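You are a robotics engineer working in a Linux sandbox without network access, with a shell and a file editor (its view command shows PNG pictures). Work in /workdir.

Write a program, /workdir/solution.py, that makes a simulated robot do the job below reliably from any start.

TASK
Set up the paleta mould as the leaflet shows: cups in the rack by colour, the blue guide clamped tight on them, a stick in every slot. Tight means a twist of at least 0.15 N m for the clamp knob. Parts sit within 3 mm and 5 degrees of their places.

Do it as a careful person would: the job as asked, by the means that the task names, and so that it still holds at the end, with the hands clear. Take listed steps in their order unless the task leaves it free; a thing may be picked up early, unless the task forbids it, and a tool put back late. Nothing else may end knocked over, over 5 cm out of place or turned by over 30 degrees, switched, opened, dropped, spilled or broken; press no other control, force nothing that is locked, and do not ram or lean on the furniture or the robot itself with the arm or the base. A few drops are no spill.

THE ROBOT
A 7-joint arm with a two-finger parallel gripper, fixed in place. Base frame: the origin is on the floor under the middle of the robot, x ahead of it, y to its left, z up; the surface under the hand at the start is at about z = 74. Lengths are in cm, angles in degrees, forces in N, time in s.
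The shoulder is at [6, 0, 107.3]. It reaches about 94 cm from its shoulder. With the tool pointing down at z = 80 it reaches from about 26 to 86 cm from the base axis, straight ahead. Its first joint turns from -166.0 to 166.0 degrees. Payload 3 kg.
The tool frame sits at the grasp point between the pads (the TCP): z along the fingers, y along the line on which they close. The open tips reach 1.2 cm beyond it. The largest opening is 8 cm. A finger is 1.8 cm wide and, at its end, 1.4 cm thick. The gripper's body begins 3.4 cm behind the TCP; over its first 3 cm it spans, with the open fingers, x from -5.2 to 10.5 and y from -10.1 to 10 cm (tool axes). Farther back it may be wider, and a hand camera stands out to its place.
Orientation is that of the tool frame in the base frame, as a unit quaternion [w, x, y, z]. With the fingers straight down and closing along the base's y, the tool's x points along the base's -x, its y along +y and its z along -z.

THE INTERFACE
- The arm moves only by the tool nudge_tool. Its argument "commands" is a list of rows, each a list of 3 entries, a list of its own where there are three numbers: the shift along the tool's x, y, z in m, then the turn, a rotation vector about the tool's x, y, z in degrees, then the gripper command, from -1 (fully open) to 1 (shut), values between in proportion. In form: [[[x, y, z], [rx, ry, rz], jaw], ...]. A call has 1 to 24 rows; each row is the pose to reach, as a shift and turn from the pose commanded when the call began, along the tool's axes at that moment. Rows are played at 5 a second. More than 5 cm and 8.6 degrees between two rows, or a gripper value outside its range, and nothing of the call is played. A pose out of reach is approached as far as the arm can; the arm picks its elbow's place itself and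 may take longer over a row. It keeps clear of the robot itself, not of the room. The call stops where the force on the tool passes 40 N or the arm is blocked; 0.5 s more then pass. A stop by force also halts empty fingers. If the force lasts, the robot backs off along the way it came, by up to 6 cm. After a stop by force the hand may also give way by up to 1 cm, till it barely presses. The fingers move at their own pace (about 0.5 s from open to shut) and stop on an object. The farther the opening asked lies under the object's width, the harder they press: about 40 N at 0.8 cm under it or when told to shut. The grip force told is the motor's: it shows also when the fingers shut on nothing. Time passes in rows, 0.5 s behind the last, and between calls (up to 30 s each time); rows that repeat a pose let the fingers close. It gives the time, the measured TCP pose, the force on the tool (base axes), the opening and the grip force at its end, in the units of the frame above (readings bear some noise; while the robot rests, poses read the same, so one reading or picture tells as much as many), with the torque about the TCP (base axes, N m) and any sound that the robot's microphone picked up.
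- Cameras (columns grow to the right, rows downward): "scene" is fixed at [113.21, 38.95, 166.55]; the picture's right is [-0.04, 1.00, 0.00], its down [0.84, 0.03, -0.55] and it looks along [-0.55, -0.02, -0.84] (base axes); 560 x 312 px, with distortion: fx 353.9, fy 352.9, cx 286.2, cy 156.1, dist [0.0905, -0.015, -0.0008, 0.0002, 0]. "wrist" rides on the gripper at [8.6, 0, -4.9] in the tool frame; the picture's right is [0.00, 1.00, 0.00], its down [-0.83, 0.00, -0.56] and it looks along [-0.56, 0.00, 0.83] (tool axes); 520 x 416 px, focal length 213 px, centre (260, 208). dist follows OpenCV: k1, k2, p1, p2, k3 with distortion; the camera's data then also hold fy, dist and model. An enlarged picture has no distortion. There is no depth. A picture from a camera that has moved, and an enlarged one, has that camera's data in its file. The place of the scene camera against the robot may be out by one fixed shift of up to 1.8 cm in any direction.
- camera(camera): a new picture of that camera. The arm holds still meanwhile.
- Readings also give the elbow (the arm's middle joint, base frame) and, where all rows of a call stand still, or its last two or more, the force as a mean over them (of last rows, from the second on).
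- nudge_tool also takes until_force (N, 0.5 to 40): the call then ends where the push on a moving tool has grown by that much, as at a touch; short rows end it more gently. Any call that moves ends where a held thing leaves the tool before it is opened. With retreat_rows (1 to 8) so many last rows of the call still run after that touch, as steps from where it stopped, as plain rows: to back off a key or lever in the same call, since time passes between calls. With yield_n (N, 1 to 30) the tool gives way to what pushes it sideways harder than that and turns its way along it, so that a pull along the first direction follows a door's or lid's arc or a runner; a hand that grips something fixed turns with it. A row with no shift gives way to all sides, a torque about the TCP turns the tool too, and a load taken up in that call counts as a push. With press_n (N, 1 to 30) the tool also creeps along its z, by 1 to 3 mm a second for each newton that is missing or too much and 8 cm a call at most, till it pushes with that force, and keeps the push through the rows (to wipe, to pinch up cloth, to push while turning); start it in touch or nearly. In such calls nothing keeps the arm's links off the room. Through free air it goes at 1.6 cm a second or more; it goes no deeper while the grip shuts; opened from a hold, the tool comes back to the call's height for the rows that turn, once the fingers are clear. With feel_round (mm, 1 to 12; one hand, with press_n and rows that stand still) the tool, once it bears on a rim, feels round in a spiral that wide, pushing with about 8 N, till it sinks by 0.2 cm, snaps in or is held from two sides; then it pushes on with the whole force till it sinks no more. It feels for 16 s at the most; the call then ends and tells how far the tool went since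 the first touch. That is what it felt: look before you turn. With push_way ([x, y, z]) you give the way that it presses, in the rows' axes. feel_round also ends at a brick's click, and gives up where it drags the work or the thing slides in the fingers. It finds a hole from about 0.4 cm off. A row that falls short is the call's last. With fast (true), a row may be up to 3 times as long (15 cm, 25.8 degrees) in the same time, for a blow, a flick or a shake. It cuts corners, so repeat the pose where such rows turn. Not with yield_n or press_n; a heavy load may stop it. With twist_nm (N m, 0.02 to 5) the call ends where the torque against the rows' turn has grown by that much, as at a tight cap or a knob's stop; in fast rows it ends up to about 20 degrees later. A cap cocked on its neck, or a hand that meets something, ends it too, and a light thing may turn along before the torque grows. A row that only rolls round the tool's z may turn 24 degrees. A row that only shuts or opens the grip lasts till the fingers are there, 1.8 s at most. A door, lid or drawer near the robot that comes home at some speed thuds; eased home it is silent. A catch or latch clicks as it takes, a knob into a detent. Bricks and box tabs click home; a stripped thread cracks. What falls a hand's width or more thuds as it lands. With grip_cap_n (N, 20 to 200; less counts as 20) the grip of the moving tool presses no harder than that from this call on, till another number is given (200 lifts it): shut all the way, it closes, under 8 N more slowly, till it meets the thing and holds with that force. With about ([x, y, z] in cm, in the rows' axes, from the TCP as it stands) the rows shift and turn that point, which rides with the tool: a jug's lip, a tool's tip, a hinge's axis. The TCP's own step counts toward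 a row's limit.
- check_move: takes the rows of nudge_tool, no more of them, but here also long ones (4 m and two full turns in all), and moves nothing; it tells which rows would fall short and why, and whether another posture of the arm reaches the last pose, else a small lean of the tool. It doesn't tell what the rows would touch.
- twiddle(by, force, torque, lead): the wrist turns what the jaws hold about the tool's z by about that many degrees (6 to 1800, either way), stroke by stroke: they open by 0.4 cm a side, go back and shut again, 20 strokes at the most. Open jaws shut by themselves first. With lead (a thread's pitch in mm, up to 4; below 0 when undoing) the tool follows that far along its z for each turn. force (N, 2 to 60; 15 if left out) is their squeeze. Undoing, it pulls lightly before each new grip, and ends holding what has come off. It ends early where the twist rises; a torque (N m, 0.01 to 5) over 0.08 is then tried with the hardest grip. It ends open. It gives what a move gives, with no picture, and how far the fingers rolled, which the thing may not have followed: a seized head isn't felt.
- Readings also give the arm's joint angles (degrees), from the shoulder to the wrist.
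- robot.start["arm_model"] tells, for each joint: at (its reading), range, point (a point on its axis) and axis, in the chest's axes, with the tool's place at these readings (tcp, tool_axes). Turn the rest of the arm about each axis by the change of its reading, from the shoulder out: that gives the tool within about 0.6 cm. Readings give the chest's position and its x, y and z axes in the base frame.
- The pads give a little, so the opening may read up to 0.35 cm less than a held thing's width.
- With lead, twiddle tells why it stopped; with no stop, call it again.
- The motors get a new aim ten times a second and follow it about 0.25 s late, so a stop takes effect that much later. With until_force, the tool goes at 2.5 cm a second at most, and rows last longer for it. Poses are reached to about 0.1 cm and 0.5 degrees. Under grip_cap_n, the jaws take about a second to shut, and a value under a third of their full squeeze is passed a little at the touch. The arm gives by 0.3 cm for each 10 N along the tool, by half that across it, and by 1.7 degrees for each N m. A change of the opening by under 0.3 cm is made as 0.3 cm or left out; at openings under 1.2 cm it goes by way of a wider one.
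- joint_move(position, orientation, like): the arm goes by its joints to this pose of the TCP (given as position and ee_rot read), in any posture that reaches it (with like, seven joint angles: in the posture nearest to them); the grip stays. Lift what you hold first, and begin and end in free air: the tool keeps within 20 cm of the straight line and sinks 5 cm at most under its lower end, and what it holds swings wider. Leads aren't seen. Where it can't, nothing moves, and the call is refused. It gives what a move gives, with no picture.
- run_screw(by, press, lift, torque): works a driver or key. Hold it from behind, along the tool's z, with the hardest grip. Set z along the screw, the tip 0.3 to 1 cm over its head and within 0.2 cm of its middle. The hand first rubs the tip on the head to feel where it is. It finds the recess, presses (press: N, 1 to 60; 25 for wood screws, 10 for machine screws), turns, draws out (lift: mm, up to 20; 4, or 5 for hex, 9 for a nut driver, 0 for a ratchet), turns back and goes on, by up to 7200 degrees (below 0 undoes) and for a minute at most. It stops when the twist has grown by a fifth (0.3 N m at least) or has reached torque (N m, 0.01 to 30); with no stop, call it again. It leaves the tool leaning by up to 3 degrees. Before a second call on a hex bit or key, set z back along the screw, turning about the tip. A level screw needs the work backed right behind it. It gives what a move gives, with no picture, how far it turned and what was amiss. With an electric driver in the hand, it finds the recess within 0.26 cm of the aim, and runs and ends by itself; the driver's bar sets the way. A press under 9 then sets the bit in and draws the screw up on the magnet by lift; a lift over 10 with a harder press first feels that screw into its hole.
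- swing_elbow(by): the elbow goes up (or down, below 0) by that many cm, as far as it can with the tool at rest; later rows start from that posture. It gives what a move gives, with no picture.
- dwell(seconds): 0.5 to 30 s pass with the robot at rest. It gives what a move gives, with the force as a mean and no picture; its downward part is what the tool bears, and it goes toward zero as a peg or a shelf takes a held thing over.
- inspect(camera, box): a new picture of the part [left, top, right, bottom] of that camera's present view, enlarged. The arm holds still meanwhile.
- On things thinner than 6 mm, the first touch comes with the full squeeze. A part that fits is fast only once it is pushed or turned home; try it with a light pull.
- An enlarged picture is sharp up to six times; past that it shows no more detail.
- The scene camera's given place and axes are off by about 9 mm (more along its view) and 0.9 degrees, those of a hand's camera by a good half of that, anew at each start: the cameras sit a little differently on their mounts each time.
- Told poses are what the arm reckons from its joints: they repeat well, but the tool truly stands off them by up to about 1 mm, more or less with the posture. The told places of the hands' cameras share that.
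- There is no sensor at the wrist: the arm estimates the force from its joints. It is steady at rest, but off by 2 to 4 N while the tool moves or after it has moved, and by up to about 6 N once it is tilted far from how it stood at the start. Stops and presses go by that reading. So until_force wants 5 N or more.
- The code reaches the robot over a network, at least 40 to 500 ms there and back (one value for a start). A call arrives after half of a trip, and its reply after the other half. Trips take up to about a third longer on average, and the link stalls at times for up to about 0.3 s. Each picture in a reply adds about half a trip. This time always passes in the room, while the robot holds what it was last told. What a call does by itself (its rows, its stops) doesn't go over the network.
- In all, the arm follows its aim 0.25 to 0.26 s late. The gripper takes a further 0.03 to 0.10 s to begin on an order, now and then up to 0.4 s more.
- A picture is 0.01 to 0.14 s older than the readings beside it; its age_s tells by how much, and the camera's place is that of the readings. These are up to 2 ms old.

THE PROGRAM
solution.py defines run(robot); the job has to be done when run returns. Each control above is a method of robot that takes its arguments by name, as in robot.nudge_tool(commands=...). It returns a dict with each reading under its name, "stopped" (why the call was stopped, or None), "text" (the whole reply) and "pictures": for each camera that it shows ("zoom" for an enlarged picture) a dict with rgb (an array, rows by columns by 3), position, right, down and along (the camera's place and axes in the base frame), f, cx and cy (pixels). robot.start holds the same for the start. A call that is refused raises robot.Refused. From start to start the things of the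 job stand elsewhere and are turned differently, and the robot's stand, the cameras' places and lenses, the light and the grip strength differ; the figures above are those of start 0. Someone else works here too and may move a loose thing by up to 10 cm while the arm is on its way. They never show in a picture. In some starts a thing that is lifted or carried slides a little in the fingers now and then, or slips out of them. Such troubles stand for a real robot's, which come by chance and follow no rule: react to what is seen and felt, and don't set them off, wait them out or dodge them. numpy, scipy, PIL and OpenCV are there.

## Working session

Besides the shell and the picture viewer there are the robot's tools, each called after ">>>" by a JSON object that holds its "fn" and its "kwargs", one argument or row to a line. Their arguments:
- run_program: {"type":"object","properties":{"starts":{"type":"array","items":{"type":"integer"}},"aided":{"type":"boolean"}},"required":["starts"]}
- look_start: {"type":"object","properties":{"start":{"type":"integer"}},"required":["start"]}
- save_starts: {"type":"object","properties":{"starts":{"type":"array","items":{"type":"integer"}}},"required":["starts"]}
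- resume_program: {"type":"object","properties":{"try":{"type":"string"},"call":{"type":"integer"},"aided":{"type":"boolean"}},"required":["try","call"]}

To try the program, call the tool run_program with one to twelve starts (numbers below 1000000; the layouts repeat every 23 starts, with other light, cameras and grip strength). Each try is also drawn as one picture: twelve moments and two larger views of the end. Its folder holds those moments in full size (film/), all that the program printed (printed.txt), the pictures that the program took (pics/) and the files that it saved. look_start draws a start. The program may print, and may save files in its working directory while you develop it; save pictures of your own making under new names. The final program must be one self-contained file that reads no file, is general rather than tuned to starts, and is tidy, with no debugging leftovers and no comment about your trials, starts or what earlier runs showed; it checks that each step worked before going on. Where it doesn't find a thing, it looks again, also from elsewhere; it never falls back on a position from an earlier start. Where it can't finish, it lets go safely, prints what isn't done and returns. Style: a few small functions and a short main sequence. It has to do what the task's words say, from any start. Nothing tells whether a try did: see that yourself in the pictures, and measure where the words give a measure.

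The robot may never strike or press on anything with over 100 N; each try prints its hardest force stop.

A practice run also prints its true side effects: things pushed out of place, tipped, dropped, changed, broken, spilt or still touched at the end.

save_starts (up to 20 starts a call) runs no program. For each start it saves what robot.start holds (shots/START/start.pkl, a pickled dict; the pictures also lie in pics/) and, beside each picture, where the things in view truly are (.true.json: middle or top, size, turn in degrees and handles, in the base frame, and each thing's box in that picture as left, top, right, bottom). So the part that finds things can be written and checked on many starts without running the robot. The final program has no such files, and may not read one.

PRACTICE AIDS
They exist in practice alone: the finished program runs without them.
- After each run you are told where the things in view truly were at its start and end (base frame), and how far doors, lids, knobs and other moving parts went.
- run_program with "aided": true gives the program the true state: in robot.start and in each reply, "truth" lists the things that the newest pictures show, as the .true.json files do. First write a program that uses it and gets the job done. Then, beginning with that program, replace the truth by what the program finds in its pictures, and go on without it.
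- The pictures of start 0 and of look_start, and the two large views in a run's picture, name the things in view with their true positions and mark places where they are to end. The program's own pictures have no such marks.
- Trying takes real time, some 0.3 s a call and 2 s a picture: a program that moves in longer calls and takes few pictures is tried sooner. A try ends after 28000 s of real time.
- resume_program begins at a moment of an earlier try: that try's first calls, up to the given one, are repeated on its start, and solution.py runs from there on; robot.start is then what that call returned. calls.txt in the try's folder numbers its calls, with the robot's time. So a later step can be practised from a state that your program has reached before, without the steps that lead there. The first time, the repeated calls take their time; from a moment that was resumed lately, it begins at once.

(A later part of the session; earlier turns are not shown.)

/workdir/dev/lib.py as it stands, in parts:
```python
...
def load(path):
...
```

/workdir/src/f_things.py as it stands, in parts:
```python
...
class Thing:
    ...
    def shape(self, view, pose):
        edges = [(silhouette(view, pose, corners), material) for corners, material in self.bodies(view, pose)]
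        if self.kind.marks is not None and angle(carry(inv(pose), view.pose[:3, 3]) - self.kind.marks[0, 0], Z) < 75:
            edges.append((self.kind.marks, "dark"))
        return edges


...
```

```bash
cd /workdir && ls runs/021_start3 && grep -v '  !' runs/021_start3/out.txt | cut -c1-200 | tail -70
```

```text
out.txt
pics
printed.txt
solution.py
[83] seated purple cup 0.98 [-0.03  0.06 -0.05  0.28 -0.12  0.61]
[83] plan yellow cup 0.19 [ -3.94 -19.5   -0.     0.     0.    -3.06] hold [   0.      0.      7.8  -127.28  127.28    0.  ] 2.5 stop [ 2.6 -3.1  0.5  0.   0.   0. ]
[89] hover yellow cup 0.98 [-0.01 -0.04 -0.01  0.    0.    2.79]
[92] grip 2.48 [ 0.02  0.07 -0.01  0.09  0.21  0.  ]
[95] load yellow cup 0.95 0.57 [-0.03  0.09 -0.    0.42  0.4  -0.23] 2.48
[100] load yellow cup 0.81 0.66 [-0.03 -0.    0.02 -0.12  0.22 -0.02] 2.48
[103] lower False [-0.01  0.02  0.01  0.19 -0.14  0.15] [0.1 0.2 2.8]
[107] seated yellow cup 0.86 [ 0.04 -0.01 -0.06  0.02 -0.07  0.2 ]
[107] plan red cup 0.19 [  3.56 -27.56  -0.02   0.     0.    -1.32] hold [   0.      0.      7.8  -127.28  127.28    0.  ] 2.5 stop [ 2.6 -9.3  0.5  0.   0.   0. ]
[113] hover red cup 0.96 [-0.06  0.07 -0.01  0.    0.    1.28]
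[116] grip 2.48 [ 0.01  0.01 -0.04 -0.    0.   -0.23]
[119] load red cup 0.94 0.53 [-0.02 -0.19 -0.11 -0.   -0.08  0.49] 2.48
[125] load red cup 0.96 0.64 [-0.08  0.09  0.06  0.12  0.53 -0.48] 2.48
[128] lower False [-0.03  0.01  0.04 -0.11 -0.03  0.  ] [-0.2  1.4  1.6]
[132] seated red cup 0.84 [-0.08  0.   -0.08 -0.05  0.36 -0.1 ]
[132] plan purple cup 0.63 [  7.35 -19.7   -0.03   0.     0.     1.36] hold [  -0.     -0.      8.4  -127.28  127.28    0.  ] 2.5 stop [2.6 9.3 0.5 0.  0.  0. ]
[138] hover purple cup 0.95 [ 0.01  0.02 -0.01  0.    0.    2.9 ]
[141] grip 2.42 [ 0.07 -0.01  0.01  0.08  0.21 -0.05]
[144] load purple cup 0.97 0.58 [-0.09  0.21  0.01  0.34  0.74  0.64] 2.42
[150] load purple cup 0.97 0.58 [ 0.13  0.35 -0.11  1.06 -1.07 -0.16] 2.42
[152] lower True [ 0.23 -0.01 -5.45 -0.04  0.1   0.05] [0.3 1.1 1.5]
[155] load purple cup 0.97 0.65 [ 0.06 -0.06  0.01 -0.47 -0.5   0.12] 2.42
[157] lower True [ 0.09  0.1  -5.49  0.13  0.08 -0.17] [1.1 0.1 0.1]
[160] load purple cup 0.97 0.62 [ 0.    0.01 -0.01  0.03 -0.07 -0.01] 2.42
[162] lower True [ 0.22  0.12 -5.5   0.   -0.12  0.2 ] [0.3 0.3 1. ]
[165] load purple cup 0.97 0.62 [ 0.   -0.02 -0.01 -0.19 -0.03 -0.06] 2.42
[167] lower True [ 0.05  0.17 -5.52 -0.01 -0.03 -0.25] [1.2 1.6 0.7]
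[170] load purple cup 0.97 0.62 [-0.02  0.06  0.    0.46  0.14 -0.01] 2.42
[172] lower True [ 0.1   0.13 -5.47  0.22  0.1  -0.24] [-0.2  0.9  1.2]
[175] load purple cup 0.97 0.62 [ 0.01 -0.05 -0.   -0.35 -0.11  0.07] 2.42
[177] lower True [ 0.1   0.09 -5.48  0.11 -0.08  0.2 ] [0.1 1.  0.9]
[180] load purple cup 0.97 0.61 [ 0.02  0.    0.01  0.01 -0.1   0.03] 2.42
[182] lower True [ 0.17  0.14 -5.48  0.15  0.06  0.17] [ 0.7 -1.6  1. ]
[185] load purple cup 0.97 0.62 [ 0.   -0.02  0.   -0.08 -0.09 -0.13] 2.42
[187] lower True [ 0.07  0.15 -5.56  0.14 -0.07  0.3 ] [-0.8  0.3  0.2]
[190] load purple cup 0.97 0.64 [-0.01  0.07 -0.02  0.39  0.06  0.05] 2.42
[192] lower True [ 0.06  0.17 -5.46  0.33  0.43  0.15] [ 0.1  0.1 -0.2]
[195] load purple cup 0.97 0.62 [ 0.01 -0.06  0.02 -0.22 -0.04  0.07] 2.42
[197] lower True [ 0.11  0.11 -5.55 -0.    0.06  0.07] [ 0.   0.6 -0.1]
[200] load purple cup 0.97 0.61 [-0.02  0.06  0.01  0.27  0.1  -0.16] 2.42
[200] TROUBLE the purple cup would not go into its place [   2.79    9.48   15.71 -128.   -126.49   -2.28] 2.42
[207] lower False [-0.05  0.04  0.06  0.46 -0.24  0.  ] [ 1.   0.7 -0.8]
[222] seek purple 0.95 [-19.66  43.8   -1.26   0.     0.    47.86] [0.85 0.95 0.95 0.84 0.79 0.89 0.74 0.77 0.79 0.89 0.77 0.78 0.65 0.71]
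[222] plan purple cup 0.62 [-19.66  43.8   -1.26   0.     0.    47.86] hold [  -0.     -0.      8.4  -127.28  127.28    0.  ] 2.5 stop [2.6 9.3 0.5 0.  0.  0. ]
[227] hover purple cup 0.97 [-0.01  0.03  0.02  0.    0.   -0.07]
[230] grip 2.45 [ 0.02 -0.05  0.02 -0.    0.   -0.32]
[233] load purple cup 0.98 0.71 [-0.08  0.06  0.04 -0.4   0.85 -0.13] 2.45
[240] load purple cup 0.97 0.58 [ 0.01  0.22 -0.09  0.75 -0.41  0.49] 2.45
[242] lower True [ 0.02  0.01 -5.53 -0.08  0.49  0.27] [-0.4  0.4  1.1]
[245] load purple cup 0.97 0.61 [ 0.08  0.2  -0.01  0.68 -0.62  0.15] 2.45
[247] lower True [ 0.11  0.1  -5.5   0.16  0.09  0.13] [ 1.  -0.4  1. ]
[250] load purple cup 0.97 0.62 [-0.   -0.02 -0.01 -0.09 -0.02  0.01] 2.45
[252] lower True [ 0.11  0.04 -5.52 -0.49  0.08 -0.35] [0.5 0.9 0.4]
[255] load purple cup 0.97 0.6 [ 0.02  0.01 -0.01 -0.01 -0.05 -0.07] 2.45
[257] lower True [ 0.13  0.06 -5.51 -0.09  0.32 -0.17] [-0.1  0.1 -1.8]
[260] load purple cup 0.97 0.63 [-0.06  0.08  0.02  0.61  0.34 -0.05] 2.45
[262] lower False [-0.06  0.    0.04  0.01 -0.11 -0.13] [ 2.6 -4.1  1.8]
[266] seated purple cup 0.87 [-0.09 -0.   -0.06 -0.21  0.64 -0.09]
[266] plan yellow cup 0.84 [ 21.85 -15.04  -0.07   0.     0.   -60.98] hold [  -0.     -0.12    8.39 -120.95  120.95   12.71] 2.5 stop [-2.6 -3.1  0.5  0.   0.   0. ]
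[271] hover yellow cup 0.96 [-0.04  0.07 -0.    0.    0.   -0.33]
[274] grip 2.45 [-0.01 -0.   -0.11  0.23  0.4   0.01]
[277] load yellow cup 0.97 0.89 [ 0.01  0.12 -0.07  0.34 -0.12 -0.57] 2.45
[282] load yellow cup 0.94 0.75 [-0.08  0.1  -0.06 -0.08  0.37 -0.18] 2.45
[284] lower True [-1.09  0.01 -5.48  0.29  0.24  0.04] [0.  0.9 0.1]
[287] load yellow cup 0.94 0.68 [ 0.11  0.1   0.01  1.07 -0.69 -0.24] 2.45
[289] lower True [-1.09  0.04 -5.42 -0.07  0.24 -0.2 ] [1.2 2.1 0.8]
[292] load yellow cup 0.93 0.74 [ 0.07 -0.17  0.03 -1.09 -0.46  0.18] 2.45
[294] lower False [-0.16  0.11  0.08 -0.18 -0.05  0.14] [7.2 3.1 2.9]
[298] seated yellow cup 0.86 [ 0.2  -0.01 -0.03  0.02 -0.95  0.4 ]
[298] plan green cup 1.28 [ 20.81 -27.43  -0.02   0.     0.    48.38] hold [  -0.     -0.12    8.39 -120.95  120.95   12.71] 2.5 stop [2.6 3.1 0.5 0.  0.  0. ]
```

```bash
cd /workdir && grep -v '  !' runs/021_start6/out.txt | cut -c1-170 | sed -n '/CHECKPOINT cups/,/CHECKPOINT knobs/p'; echo ------; grep -v '  !' runs/021_start10/out.txt | cut -c1-170 | sed -n '/CHECKPOINT knobs/,$p' | tail -50
```

```text
[223] CHECKPOINT cups
[223] plan guide 0.2 [14.   -0.01  2.    0.    0.   -0.01] hold [   0.     0.     1.5 -180.     0.     0. ] 4.4 stop [ 0.   0.  10.1  0.   0.  -0. ]
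[228] hover guide 0.66 [-0.01  0.03 -0.1   0.    0.    0.04]
[231] grip 4.39 [ 0.01 -0.01  0.02  0.11  0.11  0.07]
[233] load guide 0.66 0.71 [-0.04  0.01  0.07 -0.08 -0.08  0.02] 4.39
[236] load guide 0.66 0.68 [-0.02 -0.   -0.01  0.16 -0.29 -0.25] 4.39
[239] sight 0.48 [-0.01 -0.09  0.    0.    0.   -0.2 ]
[241] load guide 0.66 0.63 [ 0.05 -0.    0.02 -0.25  0.58  0.17] 4.39
[243] lower False [-0.06  0.01 -0.   -0.05  0.01 -0.11] [-1.7 -1.1  5.2]
[246] seated guide 0.66 [-0.06 -0.09 -0.03  0.2  -0.58  0.04]
[246] CHECKPOINT guide
[256] seek knob 0.84 [10.7  19.31  0.02  0.    0.   -0.08] [0.62 0.63 0.66 0.65 0.74 0.74 0.71 0.61 0.65 0.84 0.6  0.74 0.72 0.34]
[256] plan knob 0.67 [10.7  19.31  0.02  0.    0.   -0.08] hold [ -0.     0.     1.65   0.   180.     0.  ] 2.8 stop [  0.   -14.2   10.75   0.     0.    -0.  ]
[261] hover knob 0.78 [-0.05 -0.01  0.    0.    0.    0.41]
[264] grip 2.77 [-0.    0.02  0.04  0.23  0.11 -0.4 ]
[267] load knob 0.54 0.38 [-0.02  0.    0.02 -0.14  0.56  0.01] 2.77
[271] load knob 0.78 0.42 [ 0.04 -0.01 -0.01  0.1  -0.19  0.  ] 2.77
[273] lower True [-0.05 -0.01 -0.72  0.07  0.14 -0.34] [ 0.3 -1.9  1. ]
[276] load knob 0.78 0.44 [ 0.01  0.01 -0.02 -0.05 -0.54  0.03] 2.77
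[278] lower True [-0.01 -0.01 -0.7  -0.26 -0.11  0.21] [ 0.  -0.1  0.2]
[281] load knob 0.77 0.42 [ 0.01 -0.01  0.09 -0.11 -0.09  0.01] 2.77
[283] lower True [-0.03  0.09 -0.87  0.14  0.19  0.2 ] [ 1.3  0.  -1. ]
[286] load knob 0.77 0.43 [-0.02  0.01 -0.09 -0.04  0.31  0.03] 2.77
[288] lower True [ 0.01  0.03 -0.78 -0.1   0.01 -0.28] [-2.  -1.   2.2]
[291] load knob 0.78 0.39 [-0.1  -0.    0.05  0.01  0.94  0.02] 2.77
[293] lower True [-0.1   0.07 -0.85  0.23  0.07 -0.19] [ 1.1 -1.6  1.5]
[296] load knob 0.75 0.47 [ 0.07  0.   -0.02  0.06 -0.53  0.02] 2.77
[298] lower True [ 0.05  0.03 -0.77 -0.22 -0.17  0.36] [ 0.8 -1.8  2. ]
[301] load knob 0.75 0.45 [ 0.05  0.01 -0.02  0.06 -0.71  0.02] 2.77
[303] lower True [-0.03 -0.05 -0.78 -0.08  0.3   0.34] [ 0.4 -1.9  0.4]
[306] load knob 0.78 0.43 [-0.11 -0.    0.04  0.02  1.57  0.04] 2.77
[308] lower True [-0.03 -0.01 -0.8  -0.12  0.25 -0.14] [ 1.7 -0.2  0.9]
[311] load knob 0.77 0.45 [ 0.01 -0.01  0.    0.27 -0.7   0.01] 2.77
[313] lower True [-0.01 -0.05 -0.82  0.11  0.07  0.19] [-0.2 -0.2  0.8]
[316] load knob 0.77 0.44 [ 0.1   0.01 -0.05  0.03 -0.79  0.03] 2.77
[318] lower True [ 0.04  0.05 -0.77 -0.03  0.08  0.16] [ 1.  -1.   0.8]
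[321] load knob 0.76 0.42 [-0.    0.    0.01  0.2   0.15  0.03] 2.74
[321] TROUBLE the knob would not go into its place [  -0.32  -14.09   14.37   23.01 -178.41    0.36] 2.74
[327] lower False [-0.08 -0.06  0.01  0.1  -0.27  0.35] [ 2.3 -1.   3.4]
[341] seek knob 0.91 [-19.9   43.96  -1.19   0.     0.     8.85] [0.71 0.73 0.66 0.7  0.73 0.65 0.75 0.77 0.66 0.79 0.8  0.77 0.91 0.38]
[341] plan knob 0.59 [-19.9   43.96  -1.19   0.     0.     8.85] hold [ -0.     0.     1.65   0.   180.     0.  ] 2.8 stop [  0.   -14.2   10.75   0.     0.    -0.  ]
[345] hover knob 0.9 [-0.03  0.01 -0.    0.    0.    1.56]
[348] grip 2.74 [-0.05 -0.08 -0.    0.17  0.16 -0.24]
[351] load knob 0.8 0.47 [ 0.01  0.02 -0.05  0.66 -0.27 -0.  ] 2.74
[357] load knob 0.8 0.43 [-0.02 -0.09  0.04 -2.28  0.53 -0.01] 2.74
[359] lower True [-0.    0.04 -0.02 -0.34  0.17  0.16] [ 2.1 -0.1  0. ]
[365] twiddle None 1040.0 [  -0.05    0.07    2.04 -128.98 -124.88   -0.2 ] [ 41.9  23.3 -51.7 132.1  31.7  37.1 118.5]
[367] knob height 0.31 0.35
[368] twiddle None 900.0 [  -0.07    0.04    1.91 -130.78 -123.28   -0.38] [ 43.5  24.4 -53.3 132.1  33.5  37.4 118.8]
[370] knob height 0.08 0.28
[371] twiddle the twist at the wrist rose to the torque asked for 248.0 [ -0.09   0.     1.91 -92.38 154.14   0.27] [ 10.5  15.1 -21.2 133.8  10.4  32.1 -20.3]
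[373] knob height 0.1 0.37
[383] seek knob 0.9 [21.77  5.65 -0.    0.    0.    8.66] [0.66 0.65 0.66 0.69 0.69 0.65 0.72 0.72 0.76 0.81 0.76 0.9  0.39 0.81]
[383] plan knob 0.61 [21.77  5.65 -0.    0.    0.    8.66] hold [ -0.     0.     1.65   0.   180.     0.  ] 2.8 stop [-0.   14.2  10.75  0.    0.   -0.  ]
[387] hover knob 0.88 [0.02 0.03 0.   0.   0.   3.07]
[390] grip 2.84 [-0.04 -0.03 -0.05 -0.09 -0.14  0.34]
[393] load knob 0.96 0.48 [-0.1  -0.03 -0.05 -0.34  1.16 -0.01] 2.84
[397] load knob 0.94 0.46 [ 0.07  0.01 -0.05  0.2  -1.03  0.02] 2.77
[399] lower True [-0.02  0.07  0.05 -0.08 -0.29 -0.05] [ 0.8 -1.2 -2.9]
[404] twiddle None 1040.0 [ -0.05   0.05   2.07 174.16  44.93  -0.61] [ 70.   26.4 -49.8 127.5  31.9  39.6 119. ]
[406] knob height 0.35 0.37
[407] twiddle None 900.0 [  -0.03    0.05    1.86 -173.29  -44.14    0.62] [ 69.   26.7 -49.1 126.9  33.   40.6 118.3]
[409] knob height 0.08 0.35
[410] twiddle the twist at the wrist rose to the torque asked for 234.0 [  -0.09    0.06    1.78   23.9  -177.96   -0.18] [ 32.   17.6 -12.2 128.9   6.5  34.5 -30. ]
[412] knob height 0.01 0.33
[413] CHECKPOINT knobs
------
[423] plan stick 0.27 [-0.53 23.53 -0.   -0.14 -1.76 -0.41] hold [   0.      0.     11.1  -127.28  127.28    0.  ] 0.2 stop [-2.6 -9.3  0.9  0.   0.  -0. ]
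[429] grip 0.12 [ 0.03 -0.04 -0.02 -0.04 -0.14 -0.02]
[435] sight stick 0.75 [-0.06  0.25  0.    0.    0.    0.04] 0.49 [-0.01 -0.19  0.   -0.97 -0.18 -0.01] tip [-0.02 -0.4   2.04]
[438] sight stick 0.75 [-0.06  0.26  0.    0.    0.    0.03] 0.48 [-0.02 -0.   -0.   -0.01  0.06  0.  ] tip [0.01 0.03 0.8 ]
[441] lower True [-0.07 -0.06 -0.06 -0.23 -0.05  0.2 ] [ 0.  -1.8 -0.3]
[445] plan stick 0.27 [ 5.46 23.53 -0.02 -0.14 -1.77  0.24] hold [   0.      0.     11.1  -127.28  127.28    0.  ] 0.2 stop [ 2.6 -9.3  0.9  0.   0.  -0. ]
[450] grip 0.12 [ 0.04 -0.03 -0.05 -0.06 -0.48  0.4 ]
[456] sight stick 0.7 [-0.06  0.22  0.    0.    0.    0.03] 0.71 [-0.06 -0.18 -0.   -0.95  0.13  0.07] tip [ 0.02 -0.35  1.98]
[459] sight stick 0.84 [-0.05  0.27  0.    0.    0.    0.04] 0.68 [ 0.01 -0.01 -0.01 -0.06 -0.08  0.08] tip [-0.02 -0.05  0.81]
[462] lower False [-0.04  0.05  0.02  0.17  0.09  0.04] [-0.1 -1.1  1.4]
[466] plan stick 1.26 [-0.53 27.71 -0.01 -0.13 -1.8  -0.57] hold [   0.     -0.3    11.1  -127.28  127.28    0.  ] 0.2 stop [-2.6 -3.1  0.9  0.   0.  -0. ]
[471] grip 0.12 [-0.02 -0.02 -0.02  0.15  0.21  0.38]
[477] sight stick 0.75 [-0.11  0.25  0.    0.    0.    0.04] 0.6 [-0.04 -0.05 -0.01 -0.27 -0.05 -0.  ] tip [ 0.05 -0.17  2.07]
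[480] sight stick 0.68 [-0.11  0.26  0.    0.    0.    0.03] 0.53 [-0.02 -0.03 -0.   -0.18  0.19  0.06] tip [ 0.02 -0.04  0.76]
[483] lower False [ 0.03 -0.02  0.04 -0.03  0.22 -0.1 ] [-0.1 -0.2  2.6]
[487] plan stick 1.26 [ 5.46 27.72 -0.02 -0.1  -1.76  0.42] hold [   0.     -0.3    11.1  -127.28  127.28    0.  ] 0.2 stop [ 2.6 -3.1  0.9  0.   0.  -0. ]
[492] grip 0.12 [-0.01  0.02 -0.03  0.07  0.13  0.23]
[497] sight stick 0.71 [-0.1   0.25  0.    0.    0.    0.04] 0.67 [-0.05 -0.11 -0.01 -0.59  0.04 -0.  ] tip [ 0.04 -0.24  1.99]
[500] sight stick 0.66 [-0.11  0.25  0.    0.    0.    0.03] 0.58 [-0.01  0.03  0.    0.1   0.   -0.  ] tip [ 0.07 -0.05  0.81]
[503] sight stick 0.71 [-0.1   0.27  0.    0.    0.    0.03] 0.61 [ 0.    0.01 -0.    0.04 -0.04 -0.  ] tip [0.03 0.05 0.81]
[506] lower False [ 0.07 -0.04  0.   -0.23 -0.01 -0.39] [ 0.8 -0.7  3.5]
[510] plan stick 1.25 [-0.55 31.9  -0.03 -0.16 -1.64 -0.81] hold [   0.      0.3    11.1  -127.28  127.28    0.  ] 0.2 stop [-2.6  3.1  0.9  0.   0.  -0. ]
[515] TROUBLE the fingers met something at the stick [  -0.84   32.25   11.76 -125.89  127.5    -1.77] 1.54
[527] Traceback (most recent call last):
  File "solution.py", line 1480, in debug_run
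    job(bench)
    ~~~^^^^^^^
  File "solution.py", line 1520, in job
    set_sticks(bench)
    ~~~~~~~~~~^^^^^^^
  File "solution.py", line 1438, in set_sticks
    install(bench, stick, bench.rack @ shift(x, y, STICK_SEAT), seat_stick)
    ~~~~~~~^^^^^^^^^^^^^^^^^^^^^^^^^^^^^^^^^^^^^^^^^^^^^^^^^^^^^^^^^^^^^^^^
  File "solution.py", line 1249, in install
    locate(bench, other)
    ~~~~~~^^^^^^^^^^^^^^
  File "solution.py", line 980, in locate
    if seek(bench, thing, close, middle, 7) and np.linalg.norm(thing.middle - middle) < 1.5:
       ~~~~^^^^^^^^^^^^^^^^^^^^^^^^^^^^^^^^
  File "solution.py", line 960, in seek
    score, pose = search(views, thing, floors, bench.obstacles()[2:], middle, half)
                  ~~~~~~^^^^^^^^^^^^^^^^^^^^^^^^^^^^^^^^^^^^^^^^^^^^^^^^^^^^^^^^^^^
  File "solution.py", line 765, in search
    value, open_ = evidence(view, thing.material, space)
                   ~~~~~~~~^^^^^^^^^^^^^^^^^^^^^^^^^^^^^
  File "solution.py", line 724, in evidence
    return value, view.sees(points) & (view.sample(view.tint("cup"), points) - value < 0.5)
                                       ~~~~~~~~~~~~~~~~~~~~~~~~~~~~~~~~~~~~~~^~~~~~~
ValueError: operands could not be broadcast together with shapes (28,28,28) (28,28,28,3) 
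```

```bash
cd /workdir && ls runs/021_start3/pics | sed -n '1,12p'; ls runs/021_start3/pics | wc -l; ls runs/021_start3/pics | grep -E '^(14[0-9]|15[0-9])' ; grep '  !' runs/021_start3/out.txt | sed -n '20,22p' | cut -c1-600; head -30 runs/021_start3/out.txt | grep -v '  !' | cut -c1-200; ls runs/021_start6; cat runs/021_start3/printed.txt | head
```

```text
000_scene.json
000_scene.png
000_wrist.json
000_wrist.png
002_scene.json
002_scene.png
006_wrist.json
006_wrist.png
007_zoom.json
007_zoom.png
011_wrist.json
011_wrist.png
232
141_wrist.json
141_wrist.png
142_zoom.json
142_zoom.png
148_wrist.json
148_wrist.png
149_zoom.json
149_zoom.png
156_wrist.json
156_wrist.png
157_zoom.json
157_zoom.png
[20]   ! inspect t=0.0 None {'1.52 times; it has an f, cx and cy of its own': ''} None None
[21]   ! nudge_tool t=27.5 None {"joints allow a turn about the tool's z of": [70.0, -290.0]} [34.64, 61.26, 99.32] 8.0
[22]   ! camera t=0.0 None {'taken': ''} None None
calls.txt
cups.cp
film
film.png
guide.cp
knobs.cp
log.pkl
out.txt
pics
printed.txt
solution.py
sticks.cp
```

```bash
cd /workdir && cat runs/021_start*/out.txt | grep '  !' | sed -E 's/^\[[0-9]+\] +! //; s/t=[0-9.]+ //; s/[-0-9.]+/N/g' | cut -c1-220 | sort | uniq -c | sort -rn | head -30
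```

```text
   1403 nudge_tool None {"joints allow a turn about the tool's z of": [N, N]} [N, N, N] N
    522 camera None {'taken': ''} None None
    493 inspect None {'N times; it has an f, cx and cy of its own': ''} None None
     76 swing_elbow None {'out of reach, approached as far as the arm can': 'row N'} [N, N, N] N
     65 nudge_tool stopped in row N: the force on the tool changed by as much as was asked; the commanded pose now lies on the ro {"joints allow a turn about the tool's z of": [N, N], 'stopped in row N': "the force on the tool c
     16 nudge_tool stopped in row N: the force on the tool changed by as much as was asked; the commanded pose now lies on the r {"joints allow a turn about the tool's z of": [N, N], 'stopped in row N': "the force on the tool ch
      5 nudge_tool None {"joints allow a turn about the tool's z of": [N, N], 'stops so far': N} [N, N, N] N
      2 nudge_tool stopped in row N: the held thing left the tool; the commanded pose is now the measured one {"joints allow a turn about the tool's z of": [N, N], 'stopped in row N': 'the held thing left the tool; the commanded
      1 swing_elbow None {'out of reach, approached as far as the arm can': 'row N', 'stops so far': N} [N, N, N] N
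      1 nudge_tool stopped in row N: the arm was blocked (arm near the robot's body); the commanded pose is now the measured one {"joints allow a turn about the tool's z of": [N, N], 'stops so far': N, 'stopped in row N': "the a
      1 nudge_tool None {'out of reach, approached as far as the arm can': 'row N (row N: the arm is stretched; short by N cm and N degrees)', "joints allow a turn about the tool's z of": [N, N]} [N, N, N] N
```

```bash
cd /workdir && cat dev/mont.py; grep -v '  !' runs/021_start3/out.txt | cut -c1-200 | head -16; grep -E "stops so far|blocked|stretched" runs/021_start*/out.txt | cut -c1-330
```

```text
import pickle, numpy as np, cv2, sys
def load(s): return pickle.load(open(f'/workdir/shots/{s}/start.pkl','rb'))
for name,rng in (('a',range(0,6)),('b',range(6,12)),('c',range(12,18)),('d',range(18,23))):
    ims=[]
    for s in rng:
        im=load(s)['pictures']['scene']['rgb'].copy()
        im=cv2.resize(im,None,fx=1.6,fy=1.6,interpolation=cv2.INTER_CUBIC)
        cv2.putText(im,str(s),(5,25),0,1,(255,255,0),2)
        ims.append(im)
    while len(ims)<6: ims.append(np.zeros_like(ims[0]))
    m=np.vstack([np.hstack(ims[i:i+2]) for i in (0,2,4)])
    cv2.imwrite(f'/workdir/v/scene_{name}.png',m[...,::-1])
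for s in range(23):
    d=load(s); print(s,d['position'],d['ee_rot'],d['pictures']['scene']['position'],d['pictures']['scene']['along'],d['pictures']['scene']['rgb'].shape,d['pictures']['scene']['f'],d['pictures']['wrist']['f'],d['chest position'],d['pictures']['wrist']['position']-np.array(d['position']))
[35] seek red 0.95 [ 20.51 -38.05  -0.07   0.     0.   -29.99] [0.92 0.95 0.92 0.95 0.93 0.93 0.86 0.86 0.93 0.95 0.93 0.95 0.82 0.84]
[35] seek yellow 0.93 [ -3.94 -19.5   -0.     0.     0.    -3.06] [0.93 0.9  0.85 0.93 0.88 0.86 0.9  0.83 0.78 0.83 0.69 0.81 0.67 0.87]
[35] seek green 0.93 [ 20.81 -27.43  -0.02   0.     0.    48.38] [0.89 0.93 0.89 0.93 0.81 0.89 0.92 0.84 0.9  0.84 0.86 0.84 0.89 0.79]
[35] seek purple 0.91 [  7.35 -19.7   -0.03   0.     0.     1.36] [0.9  0.91 0.9  0.88 0.91 0.87 0.86 0.84 0.9  0.81 0.85 0.86 0.69 0.75]
[35] seek red 0.92 [  3.56 -27.56  -0.02   0.     0.    -1.32] [0.92 0.92 0.86 0.86 0.89 0.83 0.83 0.9  0.8  0.86 0.88 0.86 0.82 0.89]
[35] seek yellow 0.9 [ 21.85 -15.04  -0.07   0.     0.   -60.98] [0.9  0.88 0.9  0.69 0.87 0.9  0.68 0.75 0.66 0.85 0.61 0.62 0.6 ]
[35] seek green 0.9 [ -1.56 -31.3   -0.01   0.     0.   140.01] [0.89 0.89 0.81 0.84 0.9  0.84 0.8  0.8  0.65 0.71 0.6  0.61 0.65]
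[35] seek purple 0.9 [  6.87 -38.51  -0.04   0.     0.   -10.98] [0.9  0.9  0.86 0.84 0.9  0.86 0.69 0.71 0.84 0.73 0.82 0.75 0.68 0.71]
[35] seek knob 0.73 [  11.43   27.65    1.37  111.84   27.52 -111.84] [0.71 0.54 0.66 0.71 0.73 0.71 0.6  0.48 0.47 0.54 0.58 0.62 0.54 0.68]
[35] seek knob 0.76 [ 13.87  36.98  -0.01   0.     0.   -44.07] [0.54 0.66 0.71 0.71 0.48 0.47 0.54 0.68 0.49 0.76 0.53 0.7  0.71 0.38]
[35] rack [48.08 39.66 75.14  0.    0.   44.99] guide [57.98 49.53 77.14  0.    0.   44.97] 0.82 [-0.31  0.2  -0.16 -0.2   0.18  0.05]
[35] plan green cup 0.17 [ -1.56 -31.3   -0.01   0.     0.   140.01] hold [   0.      0.      7.8  -127.28  127.28    0.  ] 2.5 stop [-2.6  3.1  0.5  0.   0.   0. ]
[40] hover green cup 0.95 [-0.03  0.   -0.    0.    0.   -3.21]
[43] grip 2.48 [-0.03  0.02 -0.08  0.08  0.08 -0.15]
[46] load green cup 0.96 0.63 [ 0.03 -0.06 -0.12 -0.22 -0.28 -0.1 ] 2.48
[52] load green cup 0.91 0.64 [ 0.03  0.01  0.04 -0.11 -0.2  -0.05] 2.48
runs/021_start10/out.txt:[515]   ! nudge_tool t=1210.0 stopped in row 3: the arm was blocked (arm near the robot's body); the commanded pose is now the measured one {"joints allow a turn about the tool's z of": [0.0, -180.0], 'stops so far': 1, 'stopped in row 3': "the arm was blocked (arm near the robot's body); the commanded p
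runs/021_start10/out.txt:[516]   ! nudge_tool t=1211.8 None {"joints allow a turn about the tool's z of": [0.0, -180.0], 'stops so far': 1} [-26.29, 56.2, 86.94] 2.84
runs/021_start10/out.txt:[517]   ! nudge_tool t=1213.3 None {"joints allow a turn about the tool's z of": [10.0, -180.0], 'stops so far': 1} [-26.24, 56.18, 90.97] 2.84
runs/021_start10/out.txt:[518]   ! nudge_tool t=1218.4 None {"joints allow a turn about the tool's z of": [10.0, -300.0], 'stops so far': 1} [-27.64, 52.94, 94.2] 2.84
runs/021_start10/out.txt:[521]   ! nudge_tool t=1223.4 None {"joints allow a turn about the tool's z of": [20.0, -230.0], 'stops so far': 1} [-26.92, 58.31, 94.56] 2.84
runs/021_start10/out.txt:[524]   ! nudge_tool t=1227.8 None {"joints allow a turn about the tool's z of": [180.0, -180.0], 'stops so far': 1} [-22.2, 56.01, 94.19] 2.84
runs/021_start10/out.txt:[525]   ! swing_elbow t=1229.4 None {'out of reach, approached as far as the arm can': 'row 1', 'stops so far': 1} [-22.22, 56.01, 94.22] 2.84
runs/021_start2/out.txt:[363]   ! nudge_tool t=598.3 None {'out of reach, approached as far as the arm can': 'row 1 (row 1: the arm is stretched; short by 0.9 cm and 0.0 degrees)', "joints allow a turn about the tool's z of": [210.0, -120.0]} [79.12, 35.05, 83.4] 2.5
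```

```bash
cd /workdir && python3 - <<'E'
import cv2,glob,numpy as np
fs=[f'runs/021_start3/pics/{n}.png' for n in ('148_wrist','149_zoom','156_wrist','157_zoom')]
ims=[cv2.imread(f) for f in fs]
h=max(i.shape[0] for i in ims); w=max(i.shape[1] for i in ims)
ims=[np.pad(i,((0,h-i.shape[0]),(0,w-i.shape[1]),(0,0))) for i in ims]
cv2.imwrite('v/a.png',np.vstack([np.hstack(ims[:2]),np.hstack(ims[2:])]))
print(h,w)
E
```

```text
416 520
```

View /workdir/v/a.png

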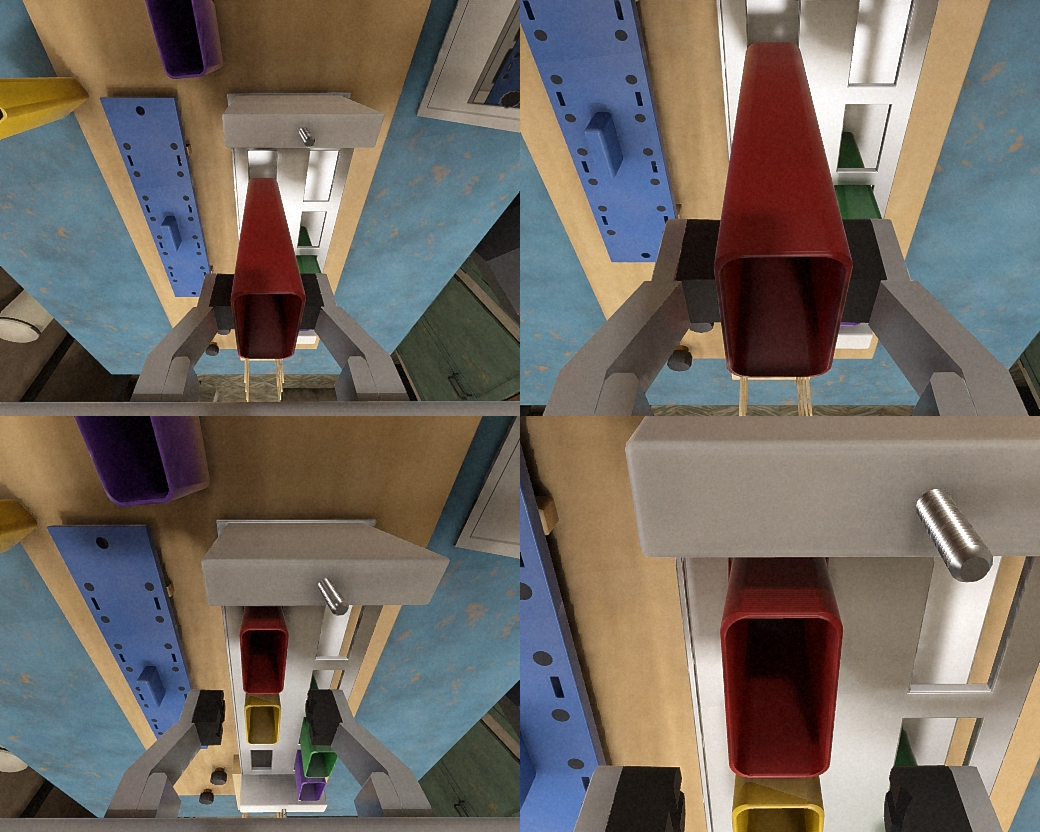

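```bash
cd /workdir && ls runs/021_start3/pics/*.png | sed 's/.*\///' | awk -F_ '$1>160 && $1<215' | tr '\n' ' '; sed -n '505,520p' runs/021_start10/calls.txt | cut -c1-250
```

```text
162_wrist.png 163_zoom.png 169_wrist.png 170_zoom.png 176_wrist.png 177_zoom.png 181_wrist.png 182_zoom.png 186_wrist.png 187_zoom.png 192_wrist.png 193_zoom.png 197_wrist.png 198_zoom.png 202_wrist.png 203_zoom.png 208_wrist.png 209_zoom.png 213_wrist.png 214_zoom.png 505 1192.2 s nudge_tool
506 1193.6 s nudge_tool
507 1195.8 s nudge_tool
508 1197.4 s nudge_tool
509 1197.9 s camera
510 1198.6 s inspect
511 1200.4 s nudge_tool
512 1204.6 s nudge_tool
513 1206.5 s nudge_tool
514 1207.9 s nudge_tool
515 1210.0 s nudge_tool
516 1211.8 s nudge_tool
517 1213.3 s nudge_tool
518 1218.4 s nudge_tool
519 1219.1 s camera
520 1219.8 s inspect
```

```bash
cd /workdir && cat > dev/pm.py <<'E'
import cv2,glob,numpy as np,sys
# pm.py RUN cols scale n1 n2 ...
run,cols,k=sys.argv[1],int(sys.argv[2]),float(sys.argv[3])
ims=[]
for n in sys.argv[4:]:
    for f in sorted(glob.glob(f'/workdir/runs/{run}/pics/{int(n):03d}_*.png')):
        im=cv2.resize(cv2.imread(f),None,fx=k,fy=k,interpolation=cv2.INTER_AREA if k<1 else cv2.INTER_CUBIC); cv2.putText(im,n,(3,14),0,.5,(0,255,255),1); ims.append(im)
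h=max(i.shape[0] for i in ims); w=max(i.shape[1] for i in ims)
ims=[np.pad(i,((0,h-i.shape[0]),(0,w-i.shape[1]),(0,0))) for i in ims]
while len(ims)%cols: ims.append(np.zeros_like(ims[0]))
cv2.imwrite('/workdir/v/a.png',np.vstack([np.hstack(ims[i:i+cols]) for i in range(0,len(ims),cols)]))
E
python3 dev/pm.py 021_start3 3 0.8 $(ls runs/021_start3/pics/*.png | sed 's/.*\///' | awk -F_ '$1>166 && $1<200 {print $1+0}' | head -9)
```

```text
(no output)
```

View /workdir/v/a.png

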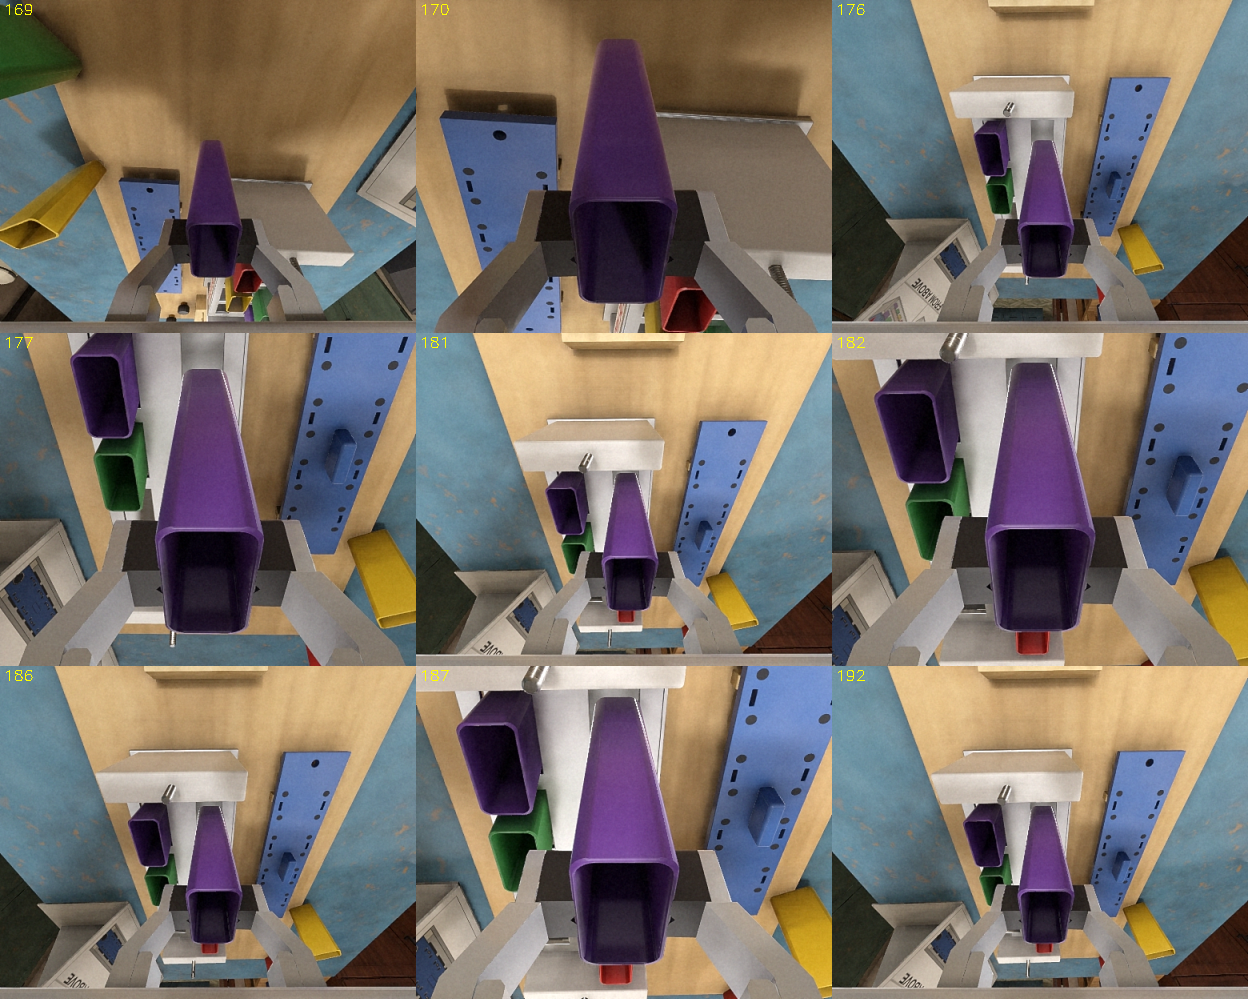

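```bash
cd /workdir && python3 - <<'E'
import sys; sys.path.insert(0,'dev')
from lib import *
L=load('runs/021_start6/log.pkl')
print(L.keys(), len(L['loads']), len(L['truths']))
n,t=L['truths'][30]
print(n); 
for x in t[:5]: print(x)
n,t=L['truths'][-8]
for x in t[:16]: print({k:v for k,v in x.items() if k not in('box',)})
E
grep -h ' load ' runs/021_start*/out.txt runs/012*/out.txt runs/009*/out.txt | awk '{gsub(/\[ */,"[");print}' | python3 -c "
import sys,re
for l in sys.stdin:
    m=re.findall(r'\[([^\]]*)\]',l)
    v=[float(x) for x in m[1].split()]
    if max(map(abs,v[:3]))>0.3 or max(map(abs,v[3:]))>2: print(l.strip()[:120])
"
```

```text
dict_keys(['dotted', 'close', 'wide', 'scene', 'guide', 'share', 'loads', 'located', 'knobs', 'tips', 'placed', 'truths', 'skew', 'gain', 'mounts', 'rack', 'leaflet', 'holder', 'things', 'arm']) 35 616
31
{'name': 'red paleta cup', 'centre': [60.5, -23.5, 79.6], 'size': [5.1, 2.5, 8.8], 'yaw': 90.0, 'tilt': 0, 'foot_top_z': [75.2, 84.0]}
{'name': 'paleta stick', 'centre': [62.3, 27.5, 80.9], 'size': [1.0, 0.2, 11.4], 'yaw': 90.0, 'tilt': 2, 'foot_top_z': [75.2, 86.6]}
{'name': 'red paleta cup', 'centre': [73.4, -27.3, 79.6], 'size': [5.1, 2.5, 8.8], 'yaw': 35.0, 'tilt': 0, 'foot_top_z': [75.2, 84.0]}
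{'name': 'paleta stick', 'centre': [56.3, 27.5, 80.9], 'size': [1.0, 0.2, 11.4], 'yaw': 90.0, 'tilt': 2, 'foot_top_z': [75.2, 86.6]}
{'name': 'yellow paleta cup', 'centre': [55.2, -15.5, 79.6], 'size': [5.1, 2.5, 8.8], 'yaw': -4.0, 'tilt': 0, 'foot_top_z': [75.2, 84.0]}
{'name': 'red paleta cup', 'centre': [54.4, -5.4, 80.1], 'size': [5.1, 2.5, 8.8], 'yaw': 90.0, 'tilt': 0, 'foot_top_z': [75.7, 84.5]}
{'name': 'paleta stick', 'centre': [59.5, -5.5, 81.8], 'size': [1.0, 0.2, 11.4], 'yaw': 90.0, 'tilt': 0, 'foot_top_z': [76.1, 87.5]}
{'name': 'red paleta cup', 'centre': [59.6, -5.4, 80.1], 'size': [5.1, 2.5, 8.8], 'yaw': 90.0, 'tilt': 0, 'foot_top_z': [75.7, 84.5]}
{'name': 'paleta stick', 'centre': [54.3, -5.4, 81.8], 'size': [1.0, 0.2, 11.4], 'yaw': 90.0, 'tilt': 1, 'foot_top_z': [76.1, 87.5]}
{'name': 'yellow paleta cup', 'centre': [54.4, 0.8, 80.1], 'size': [5.1, 2.5, 8.8], 'yaw': 90.0, 'tilt': 0, 'foot_top_z': [75.7, 84.5]}
{'name': 'paleta stick', 'centre': [59.5, 0.8, 81.8], 'size': [1.0, 0.2, 11.4], 'yaw': 89.0, 'tilt': 0, 'foot_top_z': [76.1, 87.5]}
{'name': 'yellow paleta cup', 'centre': [59.6, 0.8, 80.1], 'size': [5.1, 2.5, 8.8], 'yaw': 90.0, 'tilt': 0, 'foot_top_z': [75.7, 84.5]}
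{'name': 'paleta stick', 'centre': [54.3, 0.7, 81.8], 'size': [1.0, 0.2, 11.4], 'yaw': 90.0, 'tilt': 0, 'foot_top_z': [76.1, 87.5]}
{'name': 'green paleta cup', 'centre': [59.6, 7.0, 80.1], 'size': [5.1, 2.5, 8.8], 'yaw': -90.0, 'tilt': 0, 'foot_top_z': [75.7, 84.5]}
{'name': 'paleta stick', 'centre': [59.5, 6.9, 81.8], 'size': [1.0, 0.2, 11.4], 'yaw': 89.0, 'tilt': 0, 'foot_top_z': [76.1, 87.5]}
{'name': 'green paleta cup', 'centre': [54.4, 7.0, 80.1], 'size': [5.1, 2.5, 8.8], 'yaw': 90.0, 'tilt': 0, 'foot_top_z': [75.7, 84.5]}
{'name': 'paleta stick', 'centre': [54.3, 6.9, 81.8], 'size': [1.0, 0.2, 11.4], 'yaw': 90.0, 'tilt': 0, 'foot_top_z': [76.1, 87.5]}
{'name': 'purple paleta cup', 'centre': [59.6, 13.2, 80.1], 'size': [5.1, 2.5, 8.8], 'yaw': 90.0, 'tilt': 0, 'foot_top_z': [75.7, 84.5]}
{'name': 'paleta stick', 'centre': [59.6, 13.1, 91.6], 'size': [1.0, 0.2, 11.4], 'yaw': 90.0, 'tilt': 1, 'foot_top_z': [85.9, 97.3]}
{'name': 'purple paleta cup', 'centre': [54.4, 13.2, 80.1], 'size': [5.1, 2.5, 8.8], 'yaw': 91.0, 'tilt': 0, 'foot_top_z': [75.7, 84.5]}
{'name': 'paleta stick', 'centre': [54.3, 13.1, 81.8], 'size': [1.0, 0.2, 11.4], 'yaw': 89.0, 'tilt': 0, 'foot_top_z': [76.1, 87.5]}
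[191] load purple cup 0.97 0.51 [0.55  0.01  0.17  0.1  -4.42 -0.38] 4.9
[198] load purple cup 0.97 0.55 [-0.36 -0.   -0.08 -0.56  2.28  1.04] 4.9
[308] load yellow cup 0.97 0.57 [0.15 -0.21 -0.01 -2.13 -1.97  0.46] 2.5
[339] load yellow cup 0.93 0.76 [-0.12  0.47  0.18  2.92  0.68 -0.41] 2.5
[372] load yellow cup 0.93 0.62 [0.06  0.6  -0.11  2.6  -0.63 -0.73] 2.5
[408] load red cup 0.98 0.58 [0.08 -0.55  0.2  -3.87  0.6  -0.11] 2.06
[430] load red cup 0.98 0.84 [-0.15 -0.36  0.1  -2.71  0.19  1.77] 2.44
[541] load knob 0.79 0.44 [0.07  0.13 -0.06  2.23 -0.76 -0.03] 2.68
[546] load knob 0.77 0.44 [-0.04 -0.12  0.06 -2.14  0.48  0.04] 2.68
[150] load purple cup 0.97 0.58 [0.13  0.35 -0.11  1.06 -1.07 -0.16] 2.42
[250] load red cup 0.96 0.42 [-0.03  0.99 -0.2   4.97  0.22 -0.24] 2.5
[261] load red cup 0.96 0.58 [0.23 -1.05  0.61 -5.18 -0.98  0.35] 2.5
[357] load knob 0.8 0.43 [-0.02 -0.09  0.04 -2.28  0.53 -0.01] 2.74
[64] load purple cup 0.96 0.52 [0.02 -0.45 -0.08 -3.3  -0.33  1.8 ] 2.46
```

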